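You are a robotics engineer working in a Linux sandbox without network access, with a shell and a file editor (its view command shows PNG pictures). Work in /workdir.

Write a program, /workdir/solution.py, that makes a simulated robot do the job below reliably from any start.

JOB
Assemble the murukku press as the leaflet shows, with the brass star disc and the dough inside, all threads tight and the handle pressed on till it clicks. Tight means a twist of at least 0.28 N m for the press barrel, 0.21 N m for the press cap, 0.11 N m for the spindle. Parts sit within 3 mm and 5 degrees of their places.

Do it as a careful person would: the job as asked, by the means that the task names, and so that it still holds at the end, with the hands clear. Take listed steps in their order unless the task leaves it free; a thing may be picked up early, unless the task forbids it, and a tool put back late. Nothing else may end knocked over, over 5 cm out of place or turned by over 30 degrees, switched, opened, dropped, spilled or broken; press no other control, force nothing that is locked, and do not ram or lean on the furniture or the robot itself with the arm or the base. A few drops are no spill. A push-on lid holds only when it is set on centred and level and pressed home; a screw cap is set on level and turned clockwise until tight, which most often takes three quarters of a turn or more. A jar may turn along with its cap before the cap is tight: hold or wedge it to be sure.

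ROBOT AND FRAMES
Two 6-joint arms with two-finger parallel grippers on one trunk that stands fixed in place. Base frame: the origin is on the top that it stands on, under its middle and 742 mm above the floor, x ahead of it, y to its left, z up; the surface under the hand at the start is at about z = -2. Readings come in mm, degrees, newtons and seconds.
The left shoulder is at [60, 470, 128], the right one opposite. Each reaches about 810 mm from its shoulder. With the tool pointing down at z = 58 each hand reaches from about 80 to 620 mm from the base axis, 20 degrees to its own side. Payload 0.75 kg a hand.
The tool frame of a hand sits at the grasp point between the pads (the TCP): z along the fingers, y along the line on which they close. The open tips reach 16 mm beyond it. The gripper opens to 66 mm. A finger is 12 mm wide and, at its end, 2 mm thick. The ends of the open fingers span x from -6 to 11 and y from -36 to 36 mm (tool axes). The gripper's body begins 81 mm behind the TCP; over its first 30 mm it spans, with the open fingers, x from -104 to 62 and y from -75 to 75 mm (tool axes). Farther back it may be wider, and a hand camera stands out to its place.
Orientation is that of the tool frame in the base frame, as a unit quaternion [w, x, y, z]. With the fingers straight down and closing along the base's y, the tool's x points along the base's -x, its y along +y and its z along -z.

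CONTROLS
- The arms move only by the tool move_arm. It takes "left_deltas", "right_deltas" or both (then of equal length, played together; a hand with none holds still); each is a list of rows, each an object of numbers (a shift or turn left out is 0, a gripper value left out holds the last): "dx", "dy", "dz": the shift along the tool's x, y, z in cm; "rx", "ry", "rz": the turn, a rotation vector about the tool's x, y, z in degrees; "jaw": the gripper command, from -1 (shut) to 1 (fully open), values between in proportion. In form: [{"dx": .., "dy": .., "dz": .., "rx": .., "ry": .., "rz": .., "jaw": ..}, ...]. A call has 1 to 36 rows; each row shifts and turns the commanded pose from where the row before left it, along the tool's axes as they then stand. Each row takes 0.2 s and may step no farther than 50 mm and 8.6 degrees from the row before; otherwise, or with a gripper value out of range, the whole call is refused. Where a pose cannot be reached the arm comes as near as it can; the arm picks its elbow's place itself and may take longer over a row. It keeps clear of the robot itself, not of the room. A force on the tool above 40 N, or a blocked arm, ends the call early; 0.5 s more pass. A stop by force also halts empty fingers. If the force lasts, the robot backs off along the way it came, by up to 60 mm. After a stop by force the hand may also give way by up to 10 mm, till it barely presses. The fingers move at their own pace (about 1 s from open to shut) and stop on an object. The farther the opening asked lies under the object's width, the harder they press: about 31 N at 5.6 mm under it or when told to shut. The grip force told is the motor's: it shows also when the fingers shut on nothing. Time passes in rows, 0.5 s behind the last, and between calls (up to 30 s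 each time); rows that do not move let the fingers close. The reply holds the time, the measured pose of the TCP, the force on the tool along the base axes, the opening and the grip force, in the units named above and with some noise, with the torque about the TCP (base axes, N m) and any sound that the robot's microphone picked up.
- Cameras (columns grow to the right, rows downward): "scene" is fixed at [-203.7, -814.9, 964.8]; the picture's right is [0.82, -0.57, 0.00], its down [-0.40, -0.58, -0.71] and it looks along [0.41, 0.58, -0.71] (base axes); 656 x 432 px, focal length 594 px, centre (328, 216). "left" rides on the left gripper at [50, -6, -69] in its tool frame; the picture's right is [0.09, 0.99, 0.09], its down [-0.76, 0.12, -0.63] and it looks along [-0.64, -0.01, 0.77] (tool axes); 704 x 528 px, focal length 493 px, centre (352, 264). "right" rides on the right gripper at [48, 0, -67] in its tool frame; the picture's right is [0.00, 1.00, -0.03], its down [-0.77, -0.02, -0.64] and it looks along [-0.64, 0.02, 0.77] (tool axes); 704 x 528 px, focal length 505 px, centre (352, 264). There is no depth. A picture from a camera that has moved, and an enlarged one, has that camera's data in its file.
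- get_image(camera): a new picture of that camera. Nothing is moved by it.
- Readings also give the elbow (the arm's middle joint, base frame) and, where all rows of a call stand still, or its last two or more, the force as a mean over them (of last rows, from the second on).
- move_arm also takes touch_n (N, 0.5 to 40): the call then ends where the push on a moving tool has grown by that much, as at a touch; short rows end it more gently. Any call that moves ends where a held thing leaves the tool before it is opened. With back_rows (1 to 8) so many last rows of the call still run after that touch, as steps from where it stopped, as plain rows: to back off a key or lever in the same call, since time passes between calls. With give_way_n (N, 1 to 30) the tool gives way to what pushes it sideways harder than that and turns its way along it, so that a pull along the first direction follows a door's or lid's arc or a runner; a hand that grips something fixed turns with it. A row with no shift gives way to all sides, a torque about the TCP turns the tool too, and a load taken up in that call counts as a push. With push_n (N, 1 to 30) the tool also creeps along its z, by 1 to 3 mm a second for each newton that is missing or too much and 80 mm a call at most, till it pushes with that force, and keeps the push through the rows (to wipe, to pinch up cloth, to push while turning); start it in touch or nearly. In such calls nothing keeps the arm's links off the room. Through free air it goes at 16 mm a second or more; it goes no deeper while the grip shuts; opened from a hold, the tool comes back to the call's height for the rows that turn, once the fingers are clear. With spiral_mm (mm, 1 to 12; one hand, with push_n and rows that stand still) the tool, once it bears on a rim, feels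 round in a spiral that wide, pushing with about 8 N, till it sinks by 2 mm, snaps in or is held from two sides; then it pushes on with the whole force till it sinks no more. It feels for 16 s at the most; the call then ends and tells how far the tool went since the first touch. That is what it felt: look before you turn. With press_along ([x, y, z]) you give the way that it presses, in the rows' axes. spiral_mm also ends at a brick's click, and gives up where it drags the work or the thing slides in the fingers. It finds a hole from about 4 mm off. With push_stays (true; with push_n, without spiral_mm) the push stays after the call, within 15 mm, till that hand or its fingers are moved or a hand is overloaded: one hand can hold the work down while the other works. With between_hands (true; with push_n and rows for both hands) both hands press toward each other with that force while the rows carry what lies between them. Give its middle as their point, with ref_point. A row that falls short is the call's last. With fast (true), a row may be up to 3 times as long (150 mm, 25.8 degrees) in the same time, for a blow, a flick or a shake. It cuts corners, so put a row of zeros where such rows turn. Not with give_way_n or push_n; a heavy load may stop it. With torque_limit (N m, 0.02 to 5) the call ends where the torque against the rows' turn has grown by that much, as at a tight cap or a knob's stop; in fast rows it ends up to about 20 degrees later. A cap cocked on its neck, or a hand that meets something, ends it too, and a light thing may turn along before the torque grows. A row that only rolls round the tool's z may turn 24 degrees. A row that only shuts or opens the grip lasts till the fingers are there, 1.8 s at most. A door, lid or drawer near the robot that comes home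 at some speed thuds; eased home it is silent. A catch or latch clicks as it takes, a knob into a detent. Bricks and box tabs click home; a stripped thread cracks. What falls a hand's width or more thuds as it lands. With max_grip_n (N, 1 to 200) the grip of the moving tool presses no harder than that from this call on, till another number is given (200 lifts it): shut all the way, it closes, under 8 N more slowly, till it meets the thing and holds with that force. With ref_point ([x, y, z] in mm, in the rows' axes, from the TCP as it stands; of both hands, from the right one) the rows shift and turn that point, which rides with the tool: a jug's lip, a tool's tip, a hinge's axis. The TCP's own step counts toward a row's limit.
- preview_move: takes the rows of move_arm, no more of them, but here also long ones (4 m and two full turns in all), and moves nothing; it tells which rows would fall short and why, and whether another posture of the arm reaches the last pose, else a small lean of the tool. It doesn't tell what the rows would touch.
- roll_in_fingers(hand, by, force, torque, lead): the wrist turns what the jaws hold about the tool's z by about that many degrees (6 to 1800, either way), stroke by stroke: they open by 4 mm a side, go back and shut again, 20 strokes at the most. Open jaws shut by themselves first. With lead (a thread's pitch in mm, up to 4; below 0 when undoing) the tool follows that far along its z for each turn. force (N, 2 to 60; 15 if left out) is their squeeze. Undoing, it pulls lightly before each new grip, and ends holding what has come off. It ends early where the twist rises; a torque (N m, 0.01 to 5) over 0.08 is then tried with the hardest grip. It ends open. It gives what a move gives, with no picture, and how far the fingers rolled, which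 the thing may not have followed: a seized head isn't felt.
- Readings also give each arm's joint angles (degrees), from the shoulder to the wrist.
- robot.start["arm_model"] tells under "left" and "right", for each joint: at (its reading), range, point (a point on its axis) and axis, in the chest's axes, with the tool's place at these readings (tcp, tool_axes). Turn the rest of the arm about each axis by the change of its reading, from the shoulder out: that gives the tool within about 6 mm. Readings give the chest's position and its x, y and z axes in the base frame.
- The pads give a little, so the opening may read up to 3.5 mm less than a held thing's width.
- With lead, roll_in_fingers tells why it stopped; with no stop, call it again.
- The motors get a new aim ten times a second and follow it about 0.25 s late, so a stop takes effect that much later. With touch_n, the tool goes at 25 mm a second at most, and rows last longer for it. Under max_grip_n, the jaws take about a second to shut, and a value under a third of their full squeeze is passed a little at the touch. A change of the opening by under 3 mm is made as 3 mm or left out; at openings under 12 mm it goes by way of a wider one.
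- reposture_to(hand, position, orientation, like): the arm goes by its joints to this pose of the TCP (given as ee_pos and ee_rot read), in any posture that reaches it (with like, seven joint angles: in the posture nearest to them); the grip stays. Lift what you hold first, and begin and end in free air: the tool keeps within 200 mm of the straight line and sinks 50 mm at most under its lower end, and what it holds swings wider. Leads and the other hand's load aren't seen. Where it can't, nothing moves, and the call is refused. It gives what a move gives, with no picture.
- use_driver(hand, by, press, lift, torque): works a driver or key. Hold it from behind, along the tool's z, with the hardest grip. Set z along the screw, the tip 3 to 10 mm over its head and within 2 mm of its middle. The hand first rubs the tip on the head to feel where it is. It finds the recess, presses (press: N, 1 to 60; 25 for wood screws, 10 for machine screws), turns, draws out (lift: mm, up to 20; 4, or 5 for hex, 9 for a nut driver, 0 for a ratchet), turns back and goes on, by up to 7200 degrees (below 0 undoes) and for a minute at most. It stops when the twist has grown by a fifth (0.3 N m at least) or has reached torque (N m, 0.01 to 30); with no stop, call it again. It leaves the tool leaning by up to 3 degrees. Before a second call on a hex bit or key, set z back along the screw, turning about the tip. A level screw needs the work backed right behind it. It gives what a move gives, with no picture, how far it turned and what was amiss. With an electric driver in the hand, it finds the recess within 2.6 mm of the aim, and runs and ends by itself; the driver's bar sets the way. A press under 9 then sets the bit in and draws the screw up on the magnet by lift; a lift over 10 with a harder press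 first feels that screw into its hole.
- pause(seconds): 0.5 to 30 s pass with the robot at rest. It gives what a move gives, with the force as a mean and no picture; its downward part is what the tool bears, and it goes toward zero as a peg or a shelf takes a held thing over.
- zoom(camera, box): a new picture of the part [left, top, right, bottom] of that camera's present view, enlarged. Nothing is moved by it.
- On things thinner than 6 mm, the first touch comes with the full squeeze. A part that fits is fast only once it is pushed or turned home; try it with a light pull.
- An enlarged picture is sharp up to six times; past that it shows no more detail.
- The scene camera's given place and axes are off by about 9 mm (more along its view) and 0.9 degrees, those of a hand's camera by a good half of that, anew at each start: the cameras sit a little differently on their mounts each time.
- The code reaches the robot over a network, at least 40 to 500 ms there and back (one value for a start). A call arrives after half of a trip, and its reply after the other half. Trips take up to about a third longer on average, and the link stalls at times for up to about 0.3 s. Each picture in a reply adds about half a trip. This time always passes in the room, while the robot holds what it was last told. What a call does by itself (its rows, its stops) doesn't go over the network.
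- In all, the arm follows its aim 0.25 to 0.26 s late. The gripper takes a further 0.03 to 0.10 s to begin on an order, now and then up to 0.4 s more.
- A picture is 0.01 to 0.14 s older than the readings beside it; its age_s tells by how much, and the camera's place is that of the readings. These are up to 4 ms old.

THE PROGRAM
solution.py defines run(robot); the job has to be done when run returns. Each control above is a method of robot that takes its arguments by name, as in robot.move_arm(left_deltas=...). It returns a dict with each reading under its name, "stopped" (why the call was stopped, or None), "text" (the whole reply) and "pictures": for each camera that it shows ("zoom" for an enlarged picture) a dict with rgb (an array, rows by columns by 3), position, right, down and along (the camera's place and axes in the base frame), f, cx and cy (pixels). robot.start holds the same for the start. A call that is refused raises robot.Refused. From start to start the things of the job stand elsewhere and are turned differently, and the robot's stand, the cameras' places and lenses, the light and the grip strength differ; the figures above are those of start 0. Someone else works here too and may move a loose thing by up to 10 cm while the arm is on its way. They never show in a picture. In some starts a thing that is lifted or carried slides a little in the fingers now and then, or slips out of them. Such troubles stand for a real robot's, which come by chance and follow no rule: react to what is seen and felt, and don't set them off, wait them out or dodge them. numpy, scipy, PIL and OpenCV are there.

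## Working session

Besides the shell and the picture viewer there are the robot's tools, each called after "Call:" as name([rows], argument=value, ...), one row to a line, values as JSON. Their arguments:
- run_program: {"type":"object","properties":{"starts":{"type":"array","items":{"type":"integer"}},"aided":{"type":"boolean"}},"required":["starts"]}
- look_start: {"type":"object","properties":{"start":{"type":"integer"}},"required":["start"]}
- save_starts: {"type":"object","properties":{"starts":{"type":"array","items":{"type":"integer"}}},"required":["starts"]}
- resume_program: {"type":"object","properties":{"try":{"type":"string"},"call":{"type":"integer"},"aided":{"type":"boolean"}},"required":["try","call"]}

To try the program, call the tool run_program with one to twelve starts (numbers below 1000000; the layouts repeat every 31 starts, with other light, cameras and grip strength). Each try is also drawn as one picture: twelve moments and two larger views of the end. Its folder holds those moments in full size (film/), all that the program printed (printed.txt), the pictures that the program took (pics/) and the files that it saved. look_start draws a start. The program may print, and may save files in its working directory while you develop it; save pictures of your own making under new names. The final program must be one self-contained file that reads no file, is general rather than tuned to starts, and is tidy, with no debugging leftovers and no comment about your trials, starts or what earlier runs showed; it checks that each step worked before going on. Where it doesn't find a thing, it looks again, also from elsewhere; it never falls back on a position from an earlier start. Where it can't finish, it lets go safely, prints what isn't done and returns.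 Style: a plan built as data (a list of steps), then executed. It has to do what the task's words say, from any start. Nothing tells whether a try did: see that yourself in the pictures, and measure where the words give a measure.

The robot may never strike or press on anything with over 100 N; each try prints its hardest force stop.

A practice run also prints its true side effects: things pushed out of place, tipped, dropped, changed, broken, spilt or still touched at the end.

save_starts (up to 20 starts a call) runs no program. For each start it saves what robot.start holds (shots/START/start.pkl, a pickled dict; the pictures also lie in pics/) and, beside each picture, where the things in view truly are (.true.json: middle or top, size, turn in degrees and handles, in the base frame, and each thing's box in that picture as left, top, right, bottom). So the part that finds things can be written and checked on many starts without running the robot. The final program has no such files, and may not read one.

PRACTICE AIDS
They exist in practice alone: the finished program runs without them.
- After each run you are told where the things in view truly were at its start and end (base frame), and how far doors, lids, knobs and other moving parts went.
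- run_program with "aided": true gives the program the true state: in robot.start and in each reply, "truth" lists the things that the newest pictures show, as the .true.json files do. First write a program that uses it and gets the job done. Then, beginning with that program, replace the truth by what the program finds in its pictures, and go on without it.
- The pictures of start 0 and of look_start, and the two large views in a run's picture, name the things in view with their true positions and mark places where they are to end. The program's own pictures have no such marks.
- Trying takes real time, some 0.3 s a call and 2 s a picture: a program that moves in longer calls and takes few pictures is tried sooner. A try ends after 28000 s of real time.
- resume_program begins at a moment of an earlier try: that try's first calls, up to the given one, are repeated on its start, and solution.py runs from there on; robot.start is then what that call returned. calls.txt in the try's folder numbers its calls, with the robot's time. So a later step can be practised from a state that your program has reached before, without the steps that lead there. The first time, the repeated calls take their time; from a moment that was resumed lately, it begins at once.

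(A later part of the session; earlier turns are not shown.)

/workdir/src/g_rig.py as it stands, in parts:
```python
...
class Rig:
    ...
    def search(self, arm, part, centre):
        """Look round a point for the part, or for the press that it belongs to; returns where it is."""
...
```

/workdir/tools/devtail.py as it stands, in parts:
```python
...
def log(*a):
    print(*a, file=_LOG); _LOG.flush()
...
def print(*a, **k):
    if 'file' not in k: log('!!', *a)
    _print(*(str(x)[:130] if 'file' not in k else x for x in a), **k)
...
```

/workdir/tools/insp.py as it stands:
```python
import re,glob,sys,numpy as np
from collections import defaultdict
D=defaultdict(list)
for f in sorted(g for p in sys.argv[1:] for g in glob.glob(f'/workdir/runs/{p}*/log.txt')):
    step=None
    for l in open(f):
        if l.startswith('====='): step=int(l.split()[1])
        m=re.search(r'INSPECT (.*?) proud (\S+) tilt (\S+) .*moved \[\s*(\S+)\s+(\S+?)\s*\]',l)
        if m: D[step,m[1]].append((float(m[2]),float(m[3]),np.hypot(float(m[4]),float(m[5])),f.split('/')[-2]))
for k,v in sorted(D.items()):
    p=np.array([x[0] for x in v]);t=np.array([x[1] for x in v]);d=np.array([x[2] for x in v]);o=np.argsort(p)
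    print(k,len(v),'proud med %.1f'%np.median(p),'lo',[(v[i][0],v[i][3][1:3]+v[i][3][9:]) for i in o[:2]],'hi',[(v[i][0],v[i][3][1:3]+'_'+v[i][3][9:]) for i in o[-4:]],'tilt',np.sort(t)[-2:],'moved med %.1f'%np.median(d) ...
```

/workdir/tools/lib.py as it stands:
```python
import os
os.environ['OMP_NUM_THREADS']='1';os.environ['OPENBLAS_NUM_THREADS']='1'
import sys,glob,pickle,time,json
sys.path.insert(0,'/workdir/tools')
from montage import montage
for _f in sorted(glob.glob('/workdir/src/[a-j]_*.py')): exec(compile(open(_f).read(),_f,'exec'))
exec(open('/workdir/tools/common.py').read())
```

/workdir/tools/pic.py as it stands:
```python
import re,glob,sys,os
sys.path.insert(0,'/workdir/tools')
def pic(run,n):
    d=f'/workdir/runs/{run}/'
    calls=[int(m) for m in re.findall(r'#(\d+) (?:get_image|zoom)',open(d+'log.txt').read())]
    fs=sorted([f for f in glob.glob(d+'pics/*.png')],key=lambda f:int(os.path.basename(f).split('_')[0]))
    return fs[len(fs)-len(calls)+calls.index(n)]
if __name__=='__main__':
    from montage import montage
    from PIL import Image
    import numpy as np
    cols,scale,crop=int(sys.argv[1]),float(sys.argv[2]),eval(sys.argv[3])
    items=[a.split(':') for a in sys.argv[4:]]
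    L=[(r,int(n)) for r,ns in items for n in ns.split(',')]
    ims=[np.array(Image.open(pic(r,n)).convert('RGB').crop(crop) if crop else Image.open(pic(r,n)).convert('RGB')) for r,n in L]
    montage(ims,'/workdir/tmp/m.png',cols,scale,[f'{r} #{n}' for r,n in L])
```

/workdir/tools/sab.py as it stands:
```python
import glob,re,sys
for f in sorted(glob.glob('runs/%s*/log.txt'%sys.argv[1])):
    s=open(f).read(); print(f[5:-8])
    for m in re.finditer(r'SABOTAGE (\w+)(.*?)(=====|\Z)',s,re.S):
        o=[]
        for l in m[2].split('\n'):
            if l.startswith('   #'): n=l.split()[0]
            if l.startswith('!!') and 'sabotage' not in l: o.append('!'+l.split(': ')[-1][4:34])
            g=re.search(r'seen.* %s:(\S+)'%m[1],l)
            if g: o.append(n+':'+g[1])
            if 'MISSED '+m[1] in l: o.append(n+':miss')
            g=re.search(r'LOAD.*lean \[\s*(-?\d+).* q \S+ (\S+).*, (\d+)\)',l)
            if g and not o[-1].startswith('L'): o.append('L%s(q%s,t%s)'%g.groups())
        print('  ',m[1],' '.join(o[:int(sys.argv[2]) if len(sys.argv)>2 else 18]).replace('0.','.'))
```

```bash
cd /workdir && python tools/sab.py 059 40; cat tools/show.sh; W=175 TO=60 tools/show.sh 059_start79 3 | head -120
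```

```text
059_start72
   barrel #113:miss #116:miss #118:miss #120:.82/.9 #123:.89/1.0 #126:.93/1.0 !left hand cannot reach [435. 1 #136:.94/1.0 L-57(q1.0,t91) #152:.96/1.0 L51(q.98,t2) #176:.96/1.0 L-19(q.99,t0) #220:.97/1.0
   dough #322:miss #325:.89/.9 #328:.88/1.0 L-44(q.89,t1) #355:.96/1.0 L-25(q.92,t0) #377:.90/.6
   spindle #522:miss #525:.91/1.0 #528:.90/1.0 L51(q.92,t1) #549:.85/1.0 L0(q.9,t1) #579:.85/1.0 #581:.85/1.0
059_start74
   barrel #118:.97/1.0 #121:.89/1.0 L46(q1.0,t171) #137:.96/1.0 L-18(q.97,t180) #157:.95/.9 !barrel does not sit right #160:.96/.9 #162:.93/.9 #165:.95/.8 L53(q.89,t115) #181:1.00/1.0 L50(q.99,t4) #202:.98/1.0 L-19(q.98,t1) #229:.95/1.0
   dough #330:.92/1.0 !held thing left the tool; the  #348:miss #351:miss #353:.88/1.0 #356:.90/1.0 L-46(q.98,t176) #378:.98/1.0 L-25(q.9,t179) #405:.95/.8
   spindle #573:miss #576:miss #578:miss #580:miss #582:miss #584:miss #586:miss #588:miss #590:miss #592:miss #594:miss #596:miss #598:miss #600:miss #602:miss !spindle is not to be seen #606:miss #609:miss #611:miss #613:miss #615:miss #617:miss #619:miss #621:miss #623:miss #625:miss #627:miss #629:miss #631:miss #633:miss #635:miss !spindle is not to be seen #639:miss #642:miss #644:miss #646:miss #648:miss #650:miss #652:miss #654:miss
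059_start75
   barrel #109:.92/1.0 #112:.89/1.0 L-44(q.91,t179) #129:.98/1.0 L-19(q.97,t180) #163:.93/.8 !barrel does not sit right #166:.99/.8 #168:.97/.9 #171:.95/.8 L40(q1.0,t90) #186:.95/1.0 L-57(q.96,t90) #203:.90/1.0 #206:.92/1.0 L-57(q1.0,t90) #221:.95/1.0 L-57(q1.0,t91) #240:.96/1.0 L-57(q1.0,t90) !barrel does not stay standing #261:.98/1.0 L-57(q1.0,t91) #276:.98/1.0 #279:.98/1.0 L-57(q1.0,t90) #294:.96/1.0 #297:.93/1.0 L-57(q1.0,t90) #314:.93/1.0 !held thing left the tool; the  #326:1.00/.9 #329:1.00/1.0 L-43(q1.0,t179) #344:.96/1.0 L-19(q.99,t179) #368:.97/.9 !barrel does not sit right #371:.97/.9 #373:1.00/.9
059_start76
   barrel #139:.82/1.0 #142:.92/1.0 L-44(q1.0,t180) #159:.97/1.0 L-19(q.99,t179) #215:.96/.9 !barrel does not sit right #218:.98/.9 #220:.98/.9 #223:.95/.8 L16(q.96,t117) !right hand cannot reach [ 321. L16(q.98,t91) !force on the tool passed its l L12(q1.0,t95) !force on the tool passed its l L12(q.95,t91) !force on the tool passed its l L12(q.97,t90) !force on the tool passed its l L12(q.97,t90) !force on the tool passed its l !the barrel into the ring L12(q.93,t90)
059_start77
   barrel #121:.97/.9 L-19(q.97,t1) #154:.94/1.0
   dough #268:.93/1.0 #271:.88/.8 L-43(q.94,t2) #289:.98/1.0 L-25(q.96,t1) #311:.94/.6
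   spindle #468:miss #471:.91/1.0 #474:.82/1.0 L-43(q.85,t1) #490:.83/1.0 L0(q.89,t3) #521:.80/1.0 #523:.86/1.0
059_start78
   barrel #125:miss #128:.80/.7 #131:1.00/1.0 L43(q1.0,t16) #153:.97/1.0 L-19(q1.0,t0) #176:.99/1.0
   dough #302:.94/.8 #305:.95/1.0 L-25(q.96,t1) #328:.90/.6
   spindle #506:miss #509:miss #511:miss #513:.88/1.0 #516:.85/1.0 L-45(q.85,t2) #547:.85/1.0 L0(q.91,t0) #577:.88/1.0 #579:.86/1.0
059_start79
   barrel #150:.96/1.0 #153:.94/1.0 L-44(q1.0,t179) #170:.97/1.0 L-18(q1.0,t180) #189:.90/.9
059_start80
   barrel #114:.98/1.0 L-19(q.99,t1) #158:.95/1.0
   dough #271:.90/1.0 #274:.86/1.0 L-40(q.89,t175) #291:.97/1.0 L-25(q.93,t180) #336:.88/.6
   spindle #489:miss #492:.88/1.0 #495:.88/1.0 !force on the tool passed its l #505:.86/1.0 !fingers do not get round the s #517:.84/1.0 L-44(q.88,t1) #534:.90/1.0 !held thing left the tool; the  #545:.90/1.0 #548:.92/1.0 L0(q.9,t1) #578:.90/1.0 #580:.85/1.0
#!/bin/bash
# show.sh RUN_startN FROMSTEP [calls] : log from a step on
f=$(ls -d /workdir/runs/$1)/log.txt
sed -n "/^===== ${2:-0} /,/^===== ${TO:-99} /p" $f | grep -v "^   #.*\(get_image\|zoom\)" | grep -v "^  File\|^    [a-z~^]\|^     \|^Traceback" | { if [ -z "$3" ]; then grep -v "^   #.*[^']$" ; else cat; fi; } | sed "s/move_a {'\(left\|right\)_deltas': /mv /; s/ sag \[.*//; s/ slack \[[^]]*\]//; s/array//; s/  */ /g; s/\[ /[/g; s/ 0\./ ./g; s/-0\./-./g" | cut -c1-${W:-200}
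===== 3 set the barrel into the ring
 seen tripod:0.86/1.0 star disc:0.92/0.8 | cost 183.1 s 1.045 table -6.6 new [] .9s
 seen barrel:0.96/1.0 | cost 184.6 s 1.046 table -6.7 new [] .4s
 settled 0 calls, miss [-.38 .16 . -.04 -.12 .2 ]
 settled 5 calls, miss [-.34 -.32 -.38 -.07 -.08 -.44]
SABOTAGE barrel .37554194786613054 [264.92 108.02 119.78]
!! set the barrel into the ring: sabotage
 seen barrel:0.96/1.0 | cost 185.3 s 1.046 table -6.7 new ['barrel'] 9.4s
 seen barrel:0.94/1.0 | cost 187.6 s 1.046 table -6.7 new [] .4s
 settled 1 calls, miss [-.42 -.92 -.87 .08 .1 -.03]
 settled 2 calls, miss [0.44 -.53 .96 -.2 .03 .2 ]
 LOAD barrel foot [55.04 .43 55.71] lean [-44.24 -.33] moved [-.14 -.03 -.06] q 1.0 1.0 2 vs truth (([2.53, .82, .34]), 179)
 settled 0 calls, miss [1.55 .71 5.84 .17 -.27 -.03]
 DIP 5.9 [-.69 1.65 -5.49]
 seen barrel:0.97/1.0 | cost 187.0 s 1.046 table -6.7 new [] .4s
 settled 0 calls, miss [0.38 -.17 .01 -.12 -.02 -.01]
 settled 1 calls, miss [0.23 .14 .71 -.01 -.06 .02]
 LOAD barrel foot [22.79 -.38 76.97] lean [-18.89 .14] moved [-.33 .39 -.25] q .99 1.0 2 vs truth (([3.41, 1.6 , -.04]), 180)
 seen tripod:0.85/0.8 star disc:1.00/0.7 | cost 190.1 s 1.046 table -6.7 new [] .8s
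 LOAD barrel foot [22.77 -.35 76.96] lean [-18.89 .12] moved [-.02 .03 -. ] q .99 .99 2 vs truth (([4.08, .6 , .96]), 179)
 settled 0 calls, miss [-.01 -.59 7.95 -.14 -.11 .06]
 LOAD barrel foot [22.82 -.37 76.94] lean [-18.91 .12] moved [0.05 -.01 -.03] q 1.0 1.0 2 vs truth (([4.57, .57, .15]), 180)
 DRIFT [0. .] [0] offset [-.04 -.53 7.95]
 DIP 10.0 [-.96 2.05 -14.77]
 LOAD barrel foot [22.39 -.33 77.09] lean [-18.56 .1 ] moved [-.44 .03 .16] q .99 1.0 2 vs truth (([3.97, 1.19, .36]), 179)
 DRIFT [0. .] [0] offset [-.88 1.06 -6.83]
 seen barrel:0.90/0.9 | cost 190.9 s 1.046 table -6.7 new [] .4s
 INSPECT barrel proud -3.10 tilt .7 [154.27 -77.45 69.13] moved [0.59 -1.45] vs truth (([4.97, -1.07, 4.12]), 180) tripod yaw 22.0
== checkpoint s3 189 real 492 s
===== 4 screw the barrel tight
 settled 0 calls, miss [-.86 .32 . -.1 -.15 .17]
 settled 2 calls, miss [-.18 .07 -.7 -. -.16 .07]
 STROKE False -153..168 [153.13 -78.38 148.78] [-.21 -.64 -1.07] 58.1 m.03 .26 .20 .27 .31 .25 .20 .28 .29 .23 .24 .31 .18 .17 .24 .20 .15 .20 .19 .19
 BETWEEN barrel [0.12 1.58 -1.56] q .92 n 130 in tool [2.11 .17 16.01]
 settled 1 calls, miss [-.27 -.09 -.5 -.21 -.03 -.02]
 STROKE False -162..166 [153.35 -76.86 149.22] [0.96 -.9 -2.12] 57.9 .22 .23 .22 .26 .16 .22 .23 .21 .19 .18 .22 .21 .20 .13
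 BETWEEN barrel [0.86 -.46 .32] q .93 n 131 in tool [-.21 -.18 15.38]
 settled 0 calls, miss [0.39 .84 -.4 -.02 -.27 -.52]
 STROKE False -165..157 [154.74 -76.91 146.92] [-.48 -.4 -1.41] 57.5 .14 .26 .17 .22 .23 .23 .21 .23 .20 .16 .17 .22 .33 .21 .24 .19
 BETWEEN barrel [0.18 -.52 .98] q .97 n 132 in tool [-.84 -.49 13.79]
 settled 4 calls, miss [0.11 .02 -1.01 .16 -.31 -.28]
 STROKE False -158..170 [154.12 -77.96 145.56] [0.13 -.09 -.55] 57.5 .29 .19 .12 .26 .25 .20 .09 .34 .20 .15 .26 .23 .19 .14 .27 .21 .17
 BETWEEN barrel [0.25 .53 1.03] q .92 n 129 in tool [0.57 -.24 13.46]
 settled 2 calls, miss [0.28 -.21 .12 .39 -.35 -.08]
 STROKE False -160..154 [154.01 -77.58 147.49] [0.29 -.16 -1.8 ] 58.4 .24 .26 .20 .21 .23 .22 .22 .18 .24 .22 .16 .18 .20 .24 .14
 BETWEEN barrel [0.35 .03 .95] q .95 n 130 in tool [0.17 -.24 14.08]
 settled 1 calls, miss [-.44 .76 .42 .35 -.56 .37]
 STROKE False -161..153 [153.19 -77.15 146.94] [1.16 -.67 -1.58] 58.2 .26 .21 .21 .25 .18 .27 .23 .22 .17 .19 .18 .19 .19 .23 .18
 BETWEEN barrel [0.87 -.14 .91] q .96 n 129 in tool [0.59 . 13.82]
 settled 0 calls, miss [0.62 .25 -1.23 .19 -.44 -.45]
 seen tripod:0.79/0.7 barrel:0.98/0.9 | cost 192.6 s 1.046 table -6.7 new [] 1.4s
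 INSPECT barrel proud 1.03 tilt .4 [154.17 -77.17 65.72] moved [-.46 .36] vs truth (([4.39, 1.59, .72]), 180) tripod yaw 22.0
!! screw the barrel tight: the barrel is not screwed home
 settled 0 calls, miss [0.08 1.28 . -.03 -.11 -.27]
 settled 1 calls, miss [-.6 .03 .56 .07 .12 .28]
 STROKE False -161..160 [154.27 -77.71 145.85] [0.24 -.41 -1.04] 58.4 m.03 .20 .19 .20 .20 .17 .19 .31 .17 .10 .18 .27 .17 .20
 BETWEEN barrel [0.12 .07 1. ] q .95 n 130 in tool [-.22 -.56 13.24]
 settled 3 calls, miss [-.39 -.22 -.63 -.27 .1 .19]
 STROKE False -155..159 [154.1 -77.52 146.47] [0.08 -1.2 -1.5 ] 58.4 .23 .28 .21 .18 .26 .26 .22 .15 .22 .23 .21 .22 .17 .19 .22
 BETWEEN barrel [0.15 .37 .95] q .93 n 129 in tool [1.11 -.34 13.44]
 settled 1 calls, miss [0.74 -.88 -.52 -.16 .02 .09]
 STROKE False -156..144 [153.74 -78.46 146.38] [0.83 -.36 -1.3 ] 58.2 .18 .25 .26 .25 .23 .29 .19 .20 .33 .23 .21 .16 .18 .17 .17 .18
 BETWEEN barrel [0.22 .71 1. ] q .95 n 129 in tool [0.95 -.27 13.41]
 settled 1 calls, miss [0.5 -.19 -.11 .27 -.24 -.01]
 seen tripod:0.77/0.7 barrel:0.99/0.9 | cost 192.9 s 1.046 table -6.7 new [] 1.2s
 INSPECT barrel proud .99 tilt .3 [154.08 -78.33 65.69] moved [-.33 -.26] vs truth (([4.27, .56, .69]), 180) tripod yaw 22.0
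!! screw the barrel tight: the barrel is not screwed home
 settled 0 calls, miss [-.1 .88 .02 .35 -.17 .11]
 settled 2 calls, miss [-.05 -.14 -.54 -.26 -.02 -.28]
 STROKE False -163..158 [153.54 -79.38 146.54] [0.08 .03 -.54] 57.5 m.05 .33 .32 .23 .28 .25 .24 .18 .29 .33 .20 .23 .28 .23 .16 .21 .21
 BETWEEN barrel [0. 1.04 .99] q .95 n 129 in tool [1.13 -.28 14.46]
 settled 2 calls, miss [-.15 .03 .14 -.18 .07 -.03]
 STROKE False -157..150 [153.11 -78.51 146.63] [0.83 -.69 -.68] 57.5 .25 .23 .26 .25 .24 .20 .29 .34 .21 .19 .37 .25 .20 .21 .25 .20 .19
 BETWEEN barrel [0.46 .02 .99] q .99 n 130 in tool [0.79 .38 14.32]
 settled 0 calls, miss [-. -.79 -.9 -.54 -.03 -.67]
 STROKE False -165..170 [153.7 -79.82 145.64] [0.22 .08 -.45] 57.5 .21 .28 .31 .21 .33 .29 .25 .31 .34 .20 .17 .33 .21 .18 .16 .23 .24 .19
 BETWEEN barrel [0.66 .91 1.05] q .97 n 129 in tool [1.44 .3 13.6 ]
 settled 0 calls, miss [-.22 -1.01 -1.35 -.62 -.07 -.52]
 seen tripod:0.72/0.7 barrel:0.97/0.9 | cost 196.1 s 1.046 table -6.7 new [] 1.6s
 INSPECT barrel proud .97 tilt .1 [153.92 -79.26 65.66] moved [-.58 -.34] vs truth (([4.03, .73, .66]), 180) tripod yaw 21.0
!! screw the barrel tight: the barrel is not screwed home
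 settled 0 calls, miss [-.15 .64 -. .02 .05 -.02]
 settled 1 calls, miss [-.35 .61 .08 -.02 .03 .13]
 STROKE False -163..165 [153.41 -79.19 146.51] [1.23 -.53 -1.19] 57.6 m.03 .21 .30 .24 .23 .27 .27 .22 .19 .30 .21 .13 .29 .27 .19 .16 .29 .23 .15 .29 .29
 BETWEEN barrel [1.04 .44 .96] q .94 n 129 in tool [1.07 .39 13.61]
 settled 0 calls, miss [-.21 -.62 -1.42 -.31 -.07 -.25]
 STROKE False -165..170 [154.34 -80.16 145.29] [0.31 -.15 -1.61] 58.4 .24 .16 .29 .30 .23 .32 .35 .20 .16 .36 .33 .20 .25 .23 .21 .16 .28 .24 .21 .17 .29
 BETWEEN barrel [0.54 1.04 1.04] q .98 n 127 in tool [1.49 .27 12. ]
 settled 2 calls, miss [0.36 .29 .47 -.06 -.09 .23]
 STROKE False -161..153 [155.01 -79.28 147.06] [-.28 -.25 -1.34] 57.5 .16 .17 .19 .22 .29 .20 .16 .24 .24 .23 .19 .22 .25 .20 .20
 BETWEEN barrel [-.22 -.37 1.08] q .96 n 130 in tool [0.35 -.19 14.04]
 settled 0 calls, miss [1. .6 -.57 -.19 -.19 -.74]
 seen tripod:0.77/0.7 barrel:0.99/0.9 | cost 195.1 s 1.046 table -6.7 new [] 1.5s
 INSPECT barrel proud .99 tilt .3 [154.11 -80.28 65.7 ] moved [-.59 -.51] vs truth (([4.32, .73, .7 ]), 180) tripod yaw 21.0
!! screw the barrel tight: the barrel is not screwed home
 settled 0 calls, miss [-.57 .77 .01 .16 .05 -. ]
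 settled 1 calls, miss [-.24 .32 .04 .07 .08 .18]
 STROKE False -163..158 [154.23 -80.56 146.92] [0.6 -.68 -.69] 57.5 m-.01 .31 .23 .15 .31 .32 .23 .16 .33 .33 .15 .30 .33 .20 .17 .37 m.29 .19 .23 .28 .20 .22 .22 .20 .27 .23 
 BETWEEN barrel [0.31 .88 .78] q .97 n 129 in tool [1.34 -.3 14.75]
 settled 2 calls, miss [0.19 -.5 -.96 -.1 -.36 -.02]
 STROKE False -156..151 [154.41 -80.69 145.64] [0.44 -.07 -.59] 57.5 .27 .19 .13 .27 .29 .21 .26 .30 .23 .26 .29 .21 .24 .28 .25 .18 .26 .20 .20 .24 .32 .18 .18 .30 .23 .16
 BETWEEN barrel [0.45 .6 .84] q .98 n 130 in tool [0.86 -.24 13.6 ]
 settled 2 calls, miss [-.34 -.27 -.22 -.04 -.45 .27]
 STROKE False -165..170 [154.53 -80.74 146.57] [-.41 .26 -.63] 57.5 .23 .27 .21 .19 .24 .23 .18 .27 .25 .20 .16 .33 .21 .23 .29 .22 .16 .21 .25 .19 .16 .19 .26 .23
 BETWEEN barrel [0.24 .67 1.06] q .93 n 130 in tool [0.64 -.16 14.29]
 settled 0 calls, miss [1. -.32 -.75 -.12 -.57 -.23]
 seen tripod:0.80/0.7 barrel:0.98/0.9 | cost 197.1 s 1.046 table -6.7 new [] 1.5s
 INSPECT barrel proud 1.00 tilt .2 [154.18 -80.84 65.71] moved [-.38 -.9 ] vs truth (([4.25, .25, .71]), 180) tripod yaw 20.0
!! screw the barrel tight: the barrel is not screwed home
 settled 0 calls, miss [0.05 .69 .01 .17 -.03 .13]
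 settled 1 calls, miss [-.31 .39 .65 .05 -.03 -.11]
 STROKE False -155..166 [153.72 -81.03 146.05] [1.1 -.23 -.79] 58.2 m.02 .22 .25 .21 .19 .13 .30 .25 .20 .31 .30 .21 .11 .12 .18 .17 .15
 BETWEEN barrel [0.99 .62 1. ] q .98 n 129 in tool [1.31 -.34 13.74]
 settled 0 calls, miss [0.47 -.93 -1.27 -.56 -.28 -.44]
 STROKE False -164..150 [154.65 -81.03 144.96] [0.33 -.59 -1.01] 57.5 .20 .30 .21 .14 .32 .27 .25 .32 .34 .20 .16 .32 .21 .23 .15 .18 .26 .09
 BETWEEN barrel [-.04 .86 .62] q .95 n 127 in tool [0.69 -.39 12.77]
 settled 2 calls, miss [-.81 .39 .51 -.07 -.38 -.03]
 STROKE False -150..164 [153.57 -80.56 147.09] [0.81 .48 -1.96] 57.5 .16 .26 .25 .21 .28 .30 .23 .21 .29 .29 .18 .14 .22 .27 .16 .16 .34 .19
 BETWEEN barrel [0.9 .01 1.03] q .95 n 132 in tool [-.24 .2 13.51]
 settled 0 calls, miss [0.33 .75 -1.43 -.1 -.75 -.17]
```

```bash
cd /workdir && W=150 tools/show.sh 059_start75 3 c | grep -v settled | sed -n '/#171/,/#225/p' | grep -v "^ #.*mv [12]}" | head -60; cat tools/ck.py; ls runs/059_start75/*.pkl runs/059_start76/*.pkl
```

```text
exec(open('/workdir/tools/lib.py').read())
def load(f):
    f=glob.glob('/workdir/runs/'+f)[0]
    st=re.search(r'start(\d+)',f)[1]; g=f'/workdir/shots/{st}/start.pkl'; FAKE=type('R',(),dict(start=pickle.load(open(g,'rb')) if os.path.exists(g) else None))
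    def im(g): return cv2.imread(g if os.path.exists(g) and g.startswith('/workdir/runs') else os.path.join(os.path.dirname(f),os.path.basename(g)),-1)
    class U(pickle.Unpickler):
        def persistent_load(s, i): return FAKE if i[0]=='robot' else im(i[1]) if i[0]=='image' else globals()[i[1]] if i[0]=='class' else next(p for p in PARTS if p.name==i[1])
    return U(open(f,'rb')).load()[1]
from pic import pic
def replay(rig,run,n=None,f=None):
    f=f or pic(run,n); arm=rig.left if 'left' in f else rig.right
    def P(f): return Picture(dict(json.load(open(f[:-4]+'.json')),rgb=cv2.imread(f)[...,::-1]))
    p=P(f); told=p.camera@inverse(inverse(arm.home_pose)@P(f'/workdir/runs/{run}/pics/000_{arm.side}.png').camera)
    e=arm.errors; arm.errors=e*0; q=arm.joints_for(told); arm.errors=e
    if n:
        for l in open(f'/workdir/runs/{run}/log.txt'):
            m=re.match(r"   #(\d+) .*'%s_deltas.* o([\d.]+) g"%arm.side,l)
            if m and int(m[1])<n: arm.opening=float(m[2])
    arm.q=q; return arm.adopt(p,q)
def crop(im,c,h):
    c=np.clip(np.asarray(c).astype(int),h,np.array(im.shape[1::-1])-h); return im[c[1]-h:c[1]+h,c[0]-h:c[0]+h]
runs/059_start75/ck_0046_s0.pkl
runs/059_start75/ck_0062_s1.pkl
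runs/059_start75/ck_0088_s2.pkl
runs/059_start76/ck_0046_s0.pkl
runs/059_start76/ck_0066_s1.pkl
runs/059_start76/ck_0108_s2.pkl
```

```bash
cd /workdir && W=170 tools/show.sh 059_start76 3 c | grep -v settled | sed -n '/#223/,/#245/p' | head -50; python tools/insp.py 2>&1 | head -30
```

```text
(no output)
```

```bash
cd /workdir && W=150 tools/show.sh 059_start75 3 c | grep -v settled | sed -n '/#170 /,/#222 /p' | grep -v "^ #.*mv [12]}" | head -50; echo; W=170 tools/show.sh 059_start76 3 c | grep -v settled | sed -n '/#222 /,/#245 /p' | head -40; head -20 tools/insp.py
```

```text
 #170 t425 mv 18} p[163.9, -94.5, 192.1] F[6.9, 12.3, 3.7] M[-.26, .1, .23] o66.0 g0.1 
 seen barrel:0.95/0.8 | cost 156.1 s .993 table -5.3 new [] .4s
 #172 t428 mv 7} p[161.1, -77.7, 179.0] F[-4.8, -10.5, -3.8] M[0.22, -.07, -.26] o66.0 g0.0 
 #175 t433 mv 9} p[161.8, -76.5, 137.7] F[2.1, .8, 7.2] M[-.19, .14, .26] o66.0 g0.1 
 #176 t435 mv 2, 'max_grip_n': 200.0} p[161.7, -76.2, 136.7] F[2.1, -3.0, 3.6] M[0.01, .21, .19] o55.2 g32.8 
 #177 t437 mv 5} p[160.4, -76.3, 158.2] F[0.2, .8, -12.9] M[0.2, -.11, -.23] o55.2 g32.7 
 #178 t445 mv 36} p[335.9, -111.5, 62.5] F[-17.9, -13.2, -2.1] M[0.2, -.3, -.18] o55.2 g33.3 
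 LOAD barrel foot [-10.62 -.03 -2.06] lean [40.15 .14] moved [0.36 -.1 .19] q 1.0 1.0 2 vs truth (([-2.33, -1.8 , -13.51]), 90)
 #180 t448 mv 8} p[336.4, -113.0, 28.6] F[4.6, 2.6, .9] M[-.07, .21, .13] o55.2 g32.7 
 #181 t450 mv 5} p[335.1, -113.9, 25.4] F[-3.9, -3.8, 1.0] M[-.1, -.16, .02] o55.2 g32.8 
 DIP 4.5 [-1.33 -.87 -3.24]
 #182 t452 mv 2, 'max_grip_n': 200.0} p[334.9, -114.2, 25.5] F[-7.4, -5.3, .6] M[0.12, -.33, -.12] o66.0 g0.1 
 #184 t454 mv 2, 'max_grip_n': 200.0} p[334.5, -114.1, 26.5] F[-11.3, -10.0, -.9] M[0.04, -.33, -.12] o66.0 g0.1 
 #185 t461 mv 26} p[276.0, -121.8, 134.4] F[10.2, 15.5, 1.3] M[-.28, .24, -.04] o66.0 g0.0 
 seen barrel:0.95/1.0 | cost 157.4 s .993 table -5.3 new [] .6s
 #187 t468 mv 24} p[282.7, -94.6, 80.4] F[-3.5, -8.1, 2.1] M[0.07, .01, -.04] o66.0 g0.0 
 #190 t473 mv 10} p[282.7, -99.6, 34.9] F[0.9, 2.5, 6.1] M[-.25, .22, .0] o66.0 g0.1 
 #193 t477 mv 2, 'max_grip_n': 200.0} p[282.9, -97.3, 32.9] F[-7.5, -13.3, .6] M[0.4, -.05, .0] o55.2 g32.8 
 #194 t479 mv 5} p[281.7, -99.3, 50.6] F[-.4, .4, -13.0] M[0.26, -.17, .01] o55.2 g33.2 
 #195 t481 mv 6} p[282.8, -96.3, 72.5] F[9.9, 16.7, -5.3] M[-.28, .15, .04] o55.2 g33.0 
 LOAD barrel foot [65.16 1.09 11.08] lean [-57.29 -.92] moved [-.03 -.06 .3 ] q .96 .96 2 vs truth (([-2.35, -1.84, -12.72]), 90)
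 #197 t484 mv 8} p[281.9, -95.7, 39.1] F[0.5, 2.0, 3.4] M[-.31, .14, .03] o55.2 g32.4 
 #198 t486 mv 6} p[280.6, -97.4, 34.7] F[-3.9, -5.1, 3.5] M[-.32, .07, .03] o55.2 g32.7 
 DIP 5.9 [-1.43 -2.01 -4.58]
 MOVED press barrel [303.0, -107.0, 23.0] [302.0, -112.0, 22.0] 90
 #199 t489 mv 2, 'max_grip_n': 200.0} p[280.5, -97.6, 34.2] F[-.6, -2.2, -.9] M[0.35, -.06, -.02] o66.0 g0.0 
 #201 t491 mv 2, 'max_grip_n': 200.0} p[281.2, -98.9, 34.4] F[-3.4, -5.9, -4.6] M[0.23, -.02, .02] o66.0 g0.1 
 #202 t498 mv 27} p[274.5, -123.1, 139.4] F[-1.3, -2.7, -8.7] M[0.26, -.23, .06] o66.0 g0.1 
 seen barrel:0.90/1.0 | cost 157.4 s .993 table -5.3 new [] .6s
 #204 t501 mv 2, 'max_grip_n': 200.0} p[274.5, -123.1, 139.4] F[-1.7, -2.3, -9.0] M[0.22, -.27, .1] o66.0 g0.2 
 #205 t504 mv 5} p[273.1, -127.3, 135.2] F[9.1, 16.4, .0] M[0.13, .04, -.04] o66.0 g0.0 
 seen barrel:0.92/1.0 | cost 158.6 s .993 table -5.3 new [] .7s
 #207 t511 mv 23} p[278.7, -104.4, 76.9] F[-5.0, -8.4, 1.4] M[-.26, .26, -.07] o66.0 g0.0 
 #209 t514 mv 10} p[277.7, -106.5, 33.8] F[2.3, 2.7, 6.4] M[-.23, .24, -.07] o66.0 g0.0 
 #211 t517 mv 2, 'max_grip_n': 200.0} p[278.9, -104.7, 31.3] F[-5.8, -10.9, .5] M[-.09, .17, .01] o54.3 g32.7 
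 #212 t519 mv 5} p[278.4, -106.7, 52.2] F[0.2, -.8, -13.0] M[0.35, -.03, -.01] o54.3 g32.9 
 #213 t521 mv 6} p[282.6, -98.7, 68.9] F[-8.5, -13.9, -3.1] M[-.37, .14, .08] o54.3 g32.9 
 LOAD barrel foot [65.06 .02 9.49] lean [-57.29 -.05] moved [0.31 .04 .5 ] q 1.0 1.0 2 vs truth (([-1.7 , -2.12, -10.95]), 90)
 #215 t524 mv 8} p[282.8, -94.7, 38.9] F[1.2, 1.8, 4.5] M[-.3, .15, .01] o54.3 g32.8 
 #216 t526 mv 7} p[281.3, -97.7, 31.6] F[-3.7, -6.3, 1.2] M[-.02, .02, .03] o54.3 g33.6 
 DIP 7.1 [-1.65 -3.04 -7.64]
 #217 t528 mv 2, 'max_grip_n': 200.0} p[281.8, -97.3, 31.6] F[2.0, 3.4, .8] M[-.22, .23, -.08] o66.0 g0.1 
 #219 t531 mv 2, 'max_grip_n': 200.0} p[282.1, -97.5, 31.6] F[-2.5, -2.2, -4.2] M[0.28, -.1, -.07] o66.0 g0.1 
 #220 t538 mv 28} p[276.0, -124.1, 136.8] F[4.6, 5.4, -5.9] M[0.23, -.04, .01] o66.0 g0.0 
 seen barrel:0.95/1.0 | cost 158.1 s .993 table -5.3 new [] .6s
 #222 t546 mv 25} p[281.6, -94.8, 72.2] F[2.1, 2.7, 6.3] M[-.32, .19, -.05] o66.0 g0.0 

 #222 t444 mv 11} p[145.0, -102.7, 196.8] F[-.3, 11.3, 2.7] M[-.44, .07, -.21] o66.1 g0.0 
 seen barrel:0.95/0.8 | cost 147.7 s 1.029 table .6 new [] .4s
 #224 t447 mv 7} p[154.7, -85.3, 185.8] F[-.5, -8.9, -2.6] M[0.17, .05, .09] o66.1 g0.1 
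 #226 t448 mv 2} p[153.4, -83.5, 186.2] F[1.2, -9.9, -3.4] M[0.38, .13, .18] o66.1 g0.3 
 #227 t451 mv 9} p[153.8, -83.9, 146.1] F[-2.0, .5, 6.0] M[-.38, -.04, -.28] o66.1 g0.0 
 #228 t452 mv 2} p[152.2, -83.2, 144.0] F[-1.5, -1.5, 5.6] M[-.35, -.02, -.31] o66.1 g0.0 
 #229 t454 mv 2, 'max_grip_n': 200.0} p[152.1, -82.6, 144.1] F[-.1, -2.8, 2.8] M[-.15, -.03, -.19] o57.1 g32.9 
 #230 t455 mv 5} p[149.9, -83.3, 162.1] F[-.2, 2.3, -13.3] M[0.33, .0, .21] o57.1 g32.3 
 #231 t463 mv 34} p[317.8, -139.1, 75.1] F[-10.0, -8.1, -1.2] M[-.15, -.08, .15] o56.3 g30.3 
 LOAD barrel foot [-9.61 -1.26 .36] lean [16.76 .07] moved [1.53 -.27 3.24] q .0 .96 83 vs truth (([0.55, 2.17, 4.92]), 117)
!! set the barrel into the ring: the right hand cannot reach [321. -139. 46.]
 #233 t465 mv 2} p[317.5, -138.5, 75.1] F[-7.1, -5.5, -4.1] M[-.1, -.3, .03] o56.3 g30.0 
 #234 t473 mv 36} p[255.7, -149.9, 160.8] F[1.5, 16.6, -6.3] M[-.14, .11, -.37] o56.3 g30.1 
 #235 t475 mv 8} p[243.2, -154.0, 162.4] F[-.4, 13.4, -7.8] M[-.07, -.03, -.45] o56.3 g30.8 
 LOAD barrel foot [-9.71 -1.25 .48] lean [16.61 .08] moved [-.1 . .12] q .98 .98 2 vs truth (([5.01, 3.45, -9.71]), 91)
 #237 t479 mv 22} p[239.4, -149.3, 88.2] F[0.1, -1.3, .3] M[0.1, .17, -.25] o56.3 g30.4 STOP:stopped in row 18 (right hand): the force on the tool passed its limit at 46 
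!! set the barrel into the ring: stopped in row 18 (right hand): the force on the tool passed its limit at 46 N (the readings are from after the stop); the commanded pose
 #238 t480 mv 2} p[239.5, -149.2, 88.0] F[-2.0, 7.1, -6.6] M[0.24, -.03, -.09] o56.3 g31.1 ['stops so far: 1, the hardest at 46 N']
 #239 t484 mv 13} p[241.7, -148.6, 165.3] F[-3.2, 4.8, -7.8] M[-.09, -.02, -.47] o56.3 g30.3 ['stops so far: 1, the hardest at 46 N']
 LOAD barrel foot [-8.3 -1.26 -.04] lean [12.59 .14] moved [1.41 -.01 -.52] q .64 1.0 2 vs truth (([4.2 , 3.42, -5.31]), 95)
 #241 t488 mv 23} p[235.8, -144.1, 90.7] F[-.6, -3.3, 5.5] M[0.2, 1.85, .65] o56.3 g30.2 STOP:stopped in row 19 (right hand): the force on the tool passed its limit at 48
!! set the barrel into the ring: stopped in row 19 (right hand): the force on the tool passed its limit at 48 N (the readings are from after the stop); the commanded pose
 #242 t489 mv 2} p[235.7, -144.0, 90.4] F[-3.5, 7.0, -6.7] M[0.08, .04, -.12] o56.3 g30.3 ['stops so far: 2, the hardest at 48 N']
 #243 t492 mv 13} p[241.2, -148.1, 172.2] F[-.5, 13.0, -9.2] M[0.14, .6, .27] o56.3 g30.6 ['stops so far: 2, the hardest at 48 N']
 LOAD barrel foot [-8.32 -1.26 -. ] lean [12.52 .09] moved [-.02 -. .04] q .95 .95 2 vs truth (([5.36, 3.94, -8.78]), 91)
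 #245 t496 mv 24} p[242.5, -146.2, 137.2] F[0.2, -1.0, 1.9] M[0.09, 1.59, .38] o56.3 g31.1 STOP:stopped in row 13 (right hand): the force on the tool passed its limit at 
import re,glob,sys,numpy as np
from collections import defaultdict
D=defaultdict(list)
for f in sorted(g for p in sys.argv[1:] for g in glob.glob(f'/workdir/runs/{p}*/log.txt')):
    step=None
    for l in open(f):
        if l.startswith('====='): step=int(l.split()[1])
        m=re.search(r'INSPECT (.*?) proud (\S+) tilt (\S+) .*moved \[\s*(\S+)\s+(\S+?)\s*\]',l)
        if m: D[step,m[1]].append((float(m[2]),float(m[3]),np.hypot(float(m[4]),float(m[5])),f.split('/')[-2]))
for k,v in sorted(D.items()):
    p=np.array([x[0] for x in v]);t=np.array([x[1] for x in v]);d=np.array([x[2] for x in v]);o=np.argsort(p)
    print(k,len(v),'proud med %.1f'%np.median(p),'lo',[(v[i][0],v[i][3][1:3]+v[i][3][9:]) for i in o[:2]],'hi',[(v[i][0],v[i][3][1:3]+'_'+v[i][3][9:]) for i in o[-4:]],'tilt',np.sort(t)[-2:],'moved med %.1f'%np.median(d),np.sort(d)[-3:].round(1))
```

```bash
cd /workdir && cat > /tmp/s.py <<'EOF'
import re,glob,numpy as np
for f in sorted(glob.glob('runs/05[016789]*/log.txt')):
    s=open(f).read(); m=re.search(r'===== 3 .*?(===== 4|\Z)',s,re.S)
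    if not m: continue
    out=[];last=None;t=None
    for l in m[0].split('\n'):
        g=re.search(r'DRIFT.*offset \[(.*)\]',l)
        if g: last=[float(x) for x in g[1].split()]
        g=re.search(r'INSPECT barrel proud (\S+) tilt (\S+).*, (\d+)\) tri',l)
        if g: out.append((last and last[2],float(g[1]),int(g[3]))); last=None
    print(f[5:-8].replace('_start','_'),out,end=' | ')
EOF
python /tmp/s.py
```

```text
050_13 [(-0.11, 0.78, 0)] | 050_2 [(-1.41, -0.37, 0)] | 050_20 [(-1.24, -0.08, 0)] | 050_26 [(-1.29, -0.14, 0)] | 050_30 [(-0.13, 0.79, 0)] | 050_33 [(-1.32, 0.25, 0)] | 050_34 [(-1.96, -0.52, 0)] | 050_35 [(-1.36, 0.33, 0)] | 050_36 [(-1.98, -1.16, 0)] | 050_37 [(-0.5, -0.84, 0)] | 050_38 [(-0.98, 0.81, 0)] | 050_4 [(-1.05, -0.62, 0)] | 051_39 [(-1.41, -0.32, 0)] | 051_40 [(-1.96, -0.37, 0)] | 051_41 [(-1.91, 0.2, 0)] | 051_42 [(-0.11, 2.61, 0), (None, 3.12, 0), (-0.18, 0.74, 0)] | 051_43 [(-2.1, -1.97, 0)] | 051_44 [(0.14, 0.67, 0)] | 051_45 [(-1.57, -0.57, 0)] | 051_46 [(-0.33, 0.44, 0)] | 051_47 [(-0.06, 0.9, 0)] | 051_48 [(-1.87, 0.22, 0)] | 051_49 [(-0.62, 0.65, 0)] | 051_50 [(-1.4, 0.8, 0)] | 056_52 [(1.14, 0.61, 0)] | 056_53 [(-1.1, -0.04, 0)] | 056_57 [(0.77, -0.53, 12), (None, -0.34, 12), (-0.07, 1.09, 0)] | 056_60 [(-1.53, -0.13, 0)] | 056_61 [(-0.48, 0.9, 0)] | 057_53 [(-1.27, 0.24, 0)] | 057_57 [(0.04, 1.01, 0)] | 057_60 [(-1.71, -0.93, 0)] | 057_61 [(0.04, -6.29, 180)] | 057_63 [(-1.52, -0.77, 0)] | 057_64 [(-1.28, 0.58, 0)] | 057_65 [(-1.82, -0.72, 0)] | 057_66 [(-0.95, 0.67, 0)] | 057_67 [(-2.36, -1.33, 0)] | 057_68 [(5.96, -0.14, 15), (None, 0.64, 15), (-1.15, -0.42, 0)] | 057_69 [(-1.69, 0.17, 0)] | 057_70 [(-1.08, -0.47, 0)] | 058_42 [(-0.03, -0.64, 0)] | 058_53 [(-0.54, -0.31, 0)] | 058_71 [(-5.41, -5.48, 180), (None, -5.63, 180),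 (-1.4, -0.88, 0)] | 058_72 [] | 058_73 [(-6.36, -6.1, 180), (None, -6.31, 180), (0.14, 1.58, 0)] | 058_74 [(-0.72, 0.51, 165), (-2.5, -6.81, 180), (None, -6.92, 180)] | 058_75 [(-2.75, -4.97, 180), (None, -5.66, 180)] | 058_76 [(-1.15, -0.8, 0)] | 059_72 [(-1.88, -1.08, 0)] | 059_74 [(-3.97, -6.67, 180), (None, -6.96, 180), (-1.64, -0.51, 0)] | 059_75 [(-5.24, -5.65, 180), (None, -5.96, 180), (-0.34, -6.05, 180), (None, -6.2, 180)] | 059_76 [(-1.71, -6.46, 180), (None, -6.69, 180)] | 059_77 [(-1.46, -2.44, 0)] | 059_78 [(-0.59, 1.08, 0)] | 059_79 [(-6.83, -3.1, 180)] | 059_80 [(-0.41, 0.8, 0)] | 
```

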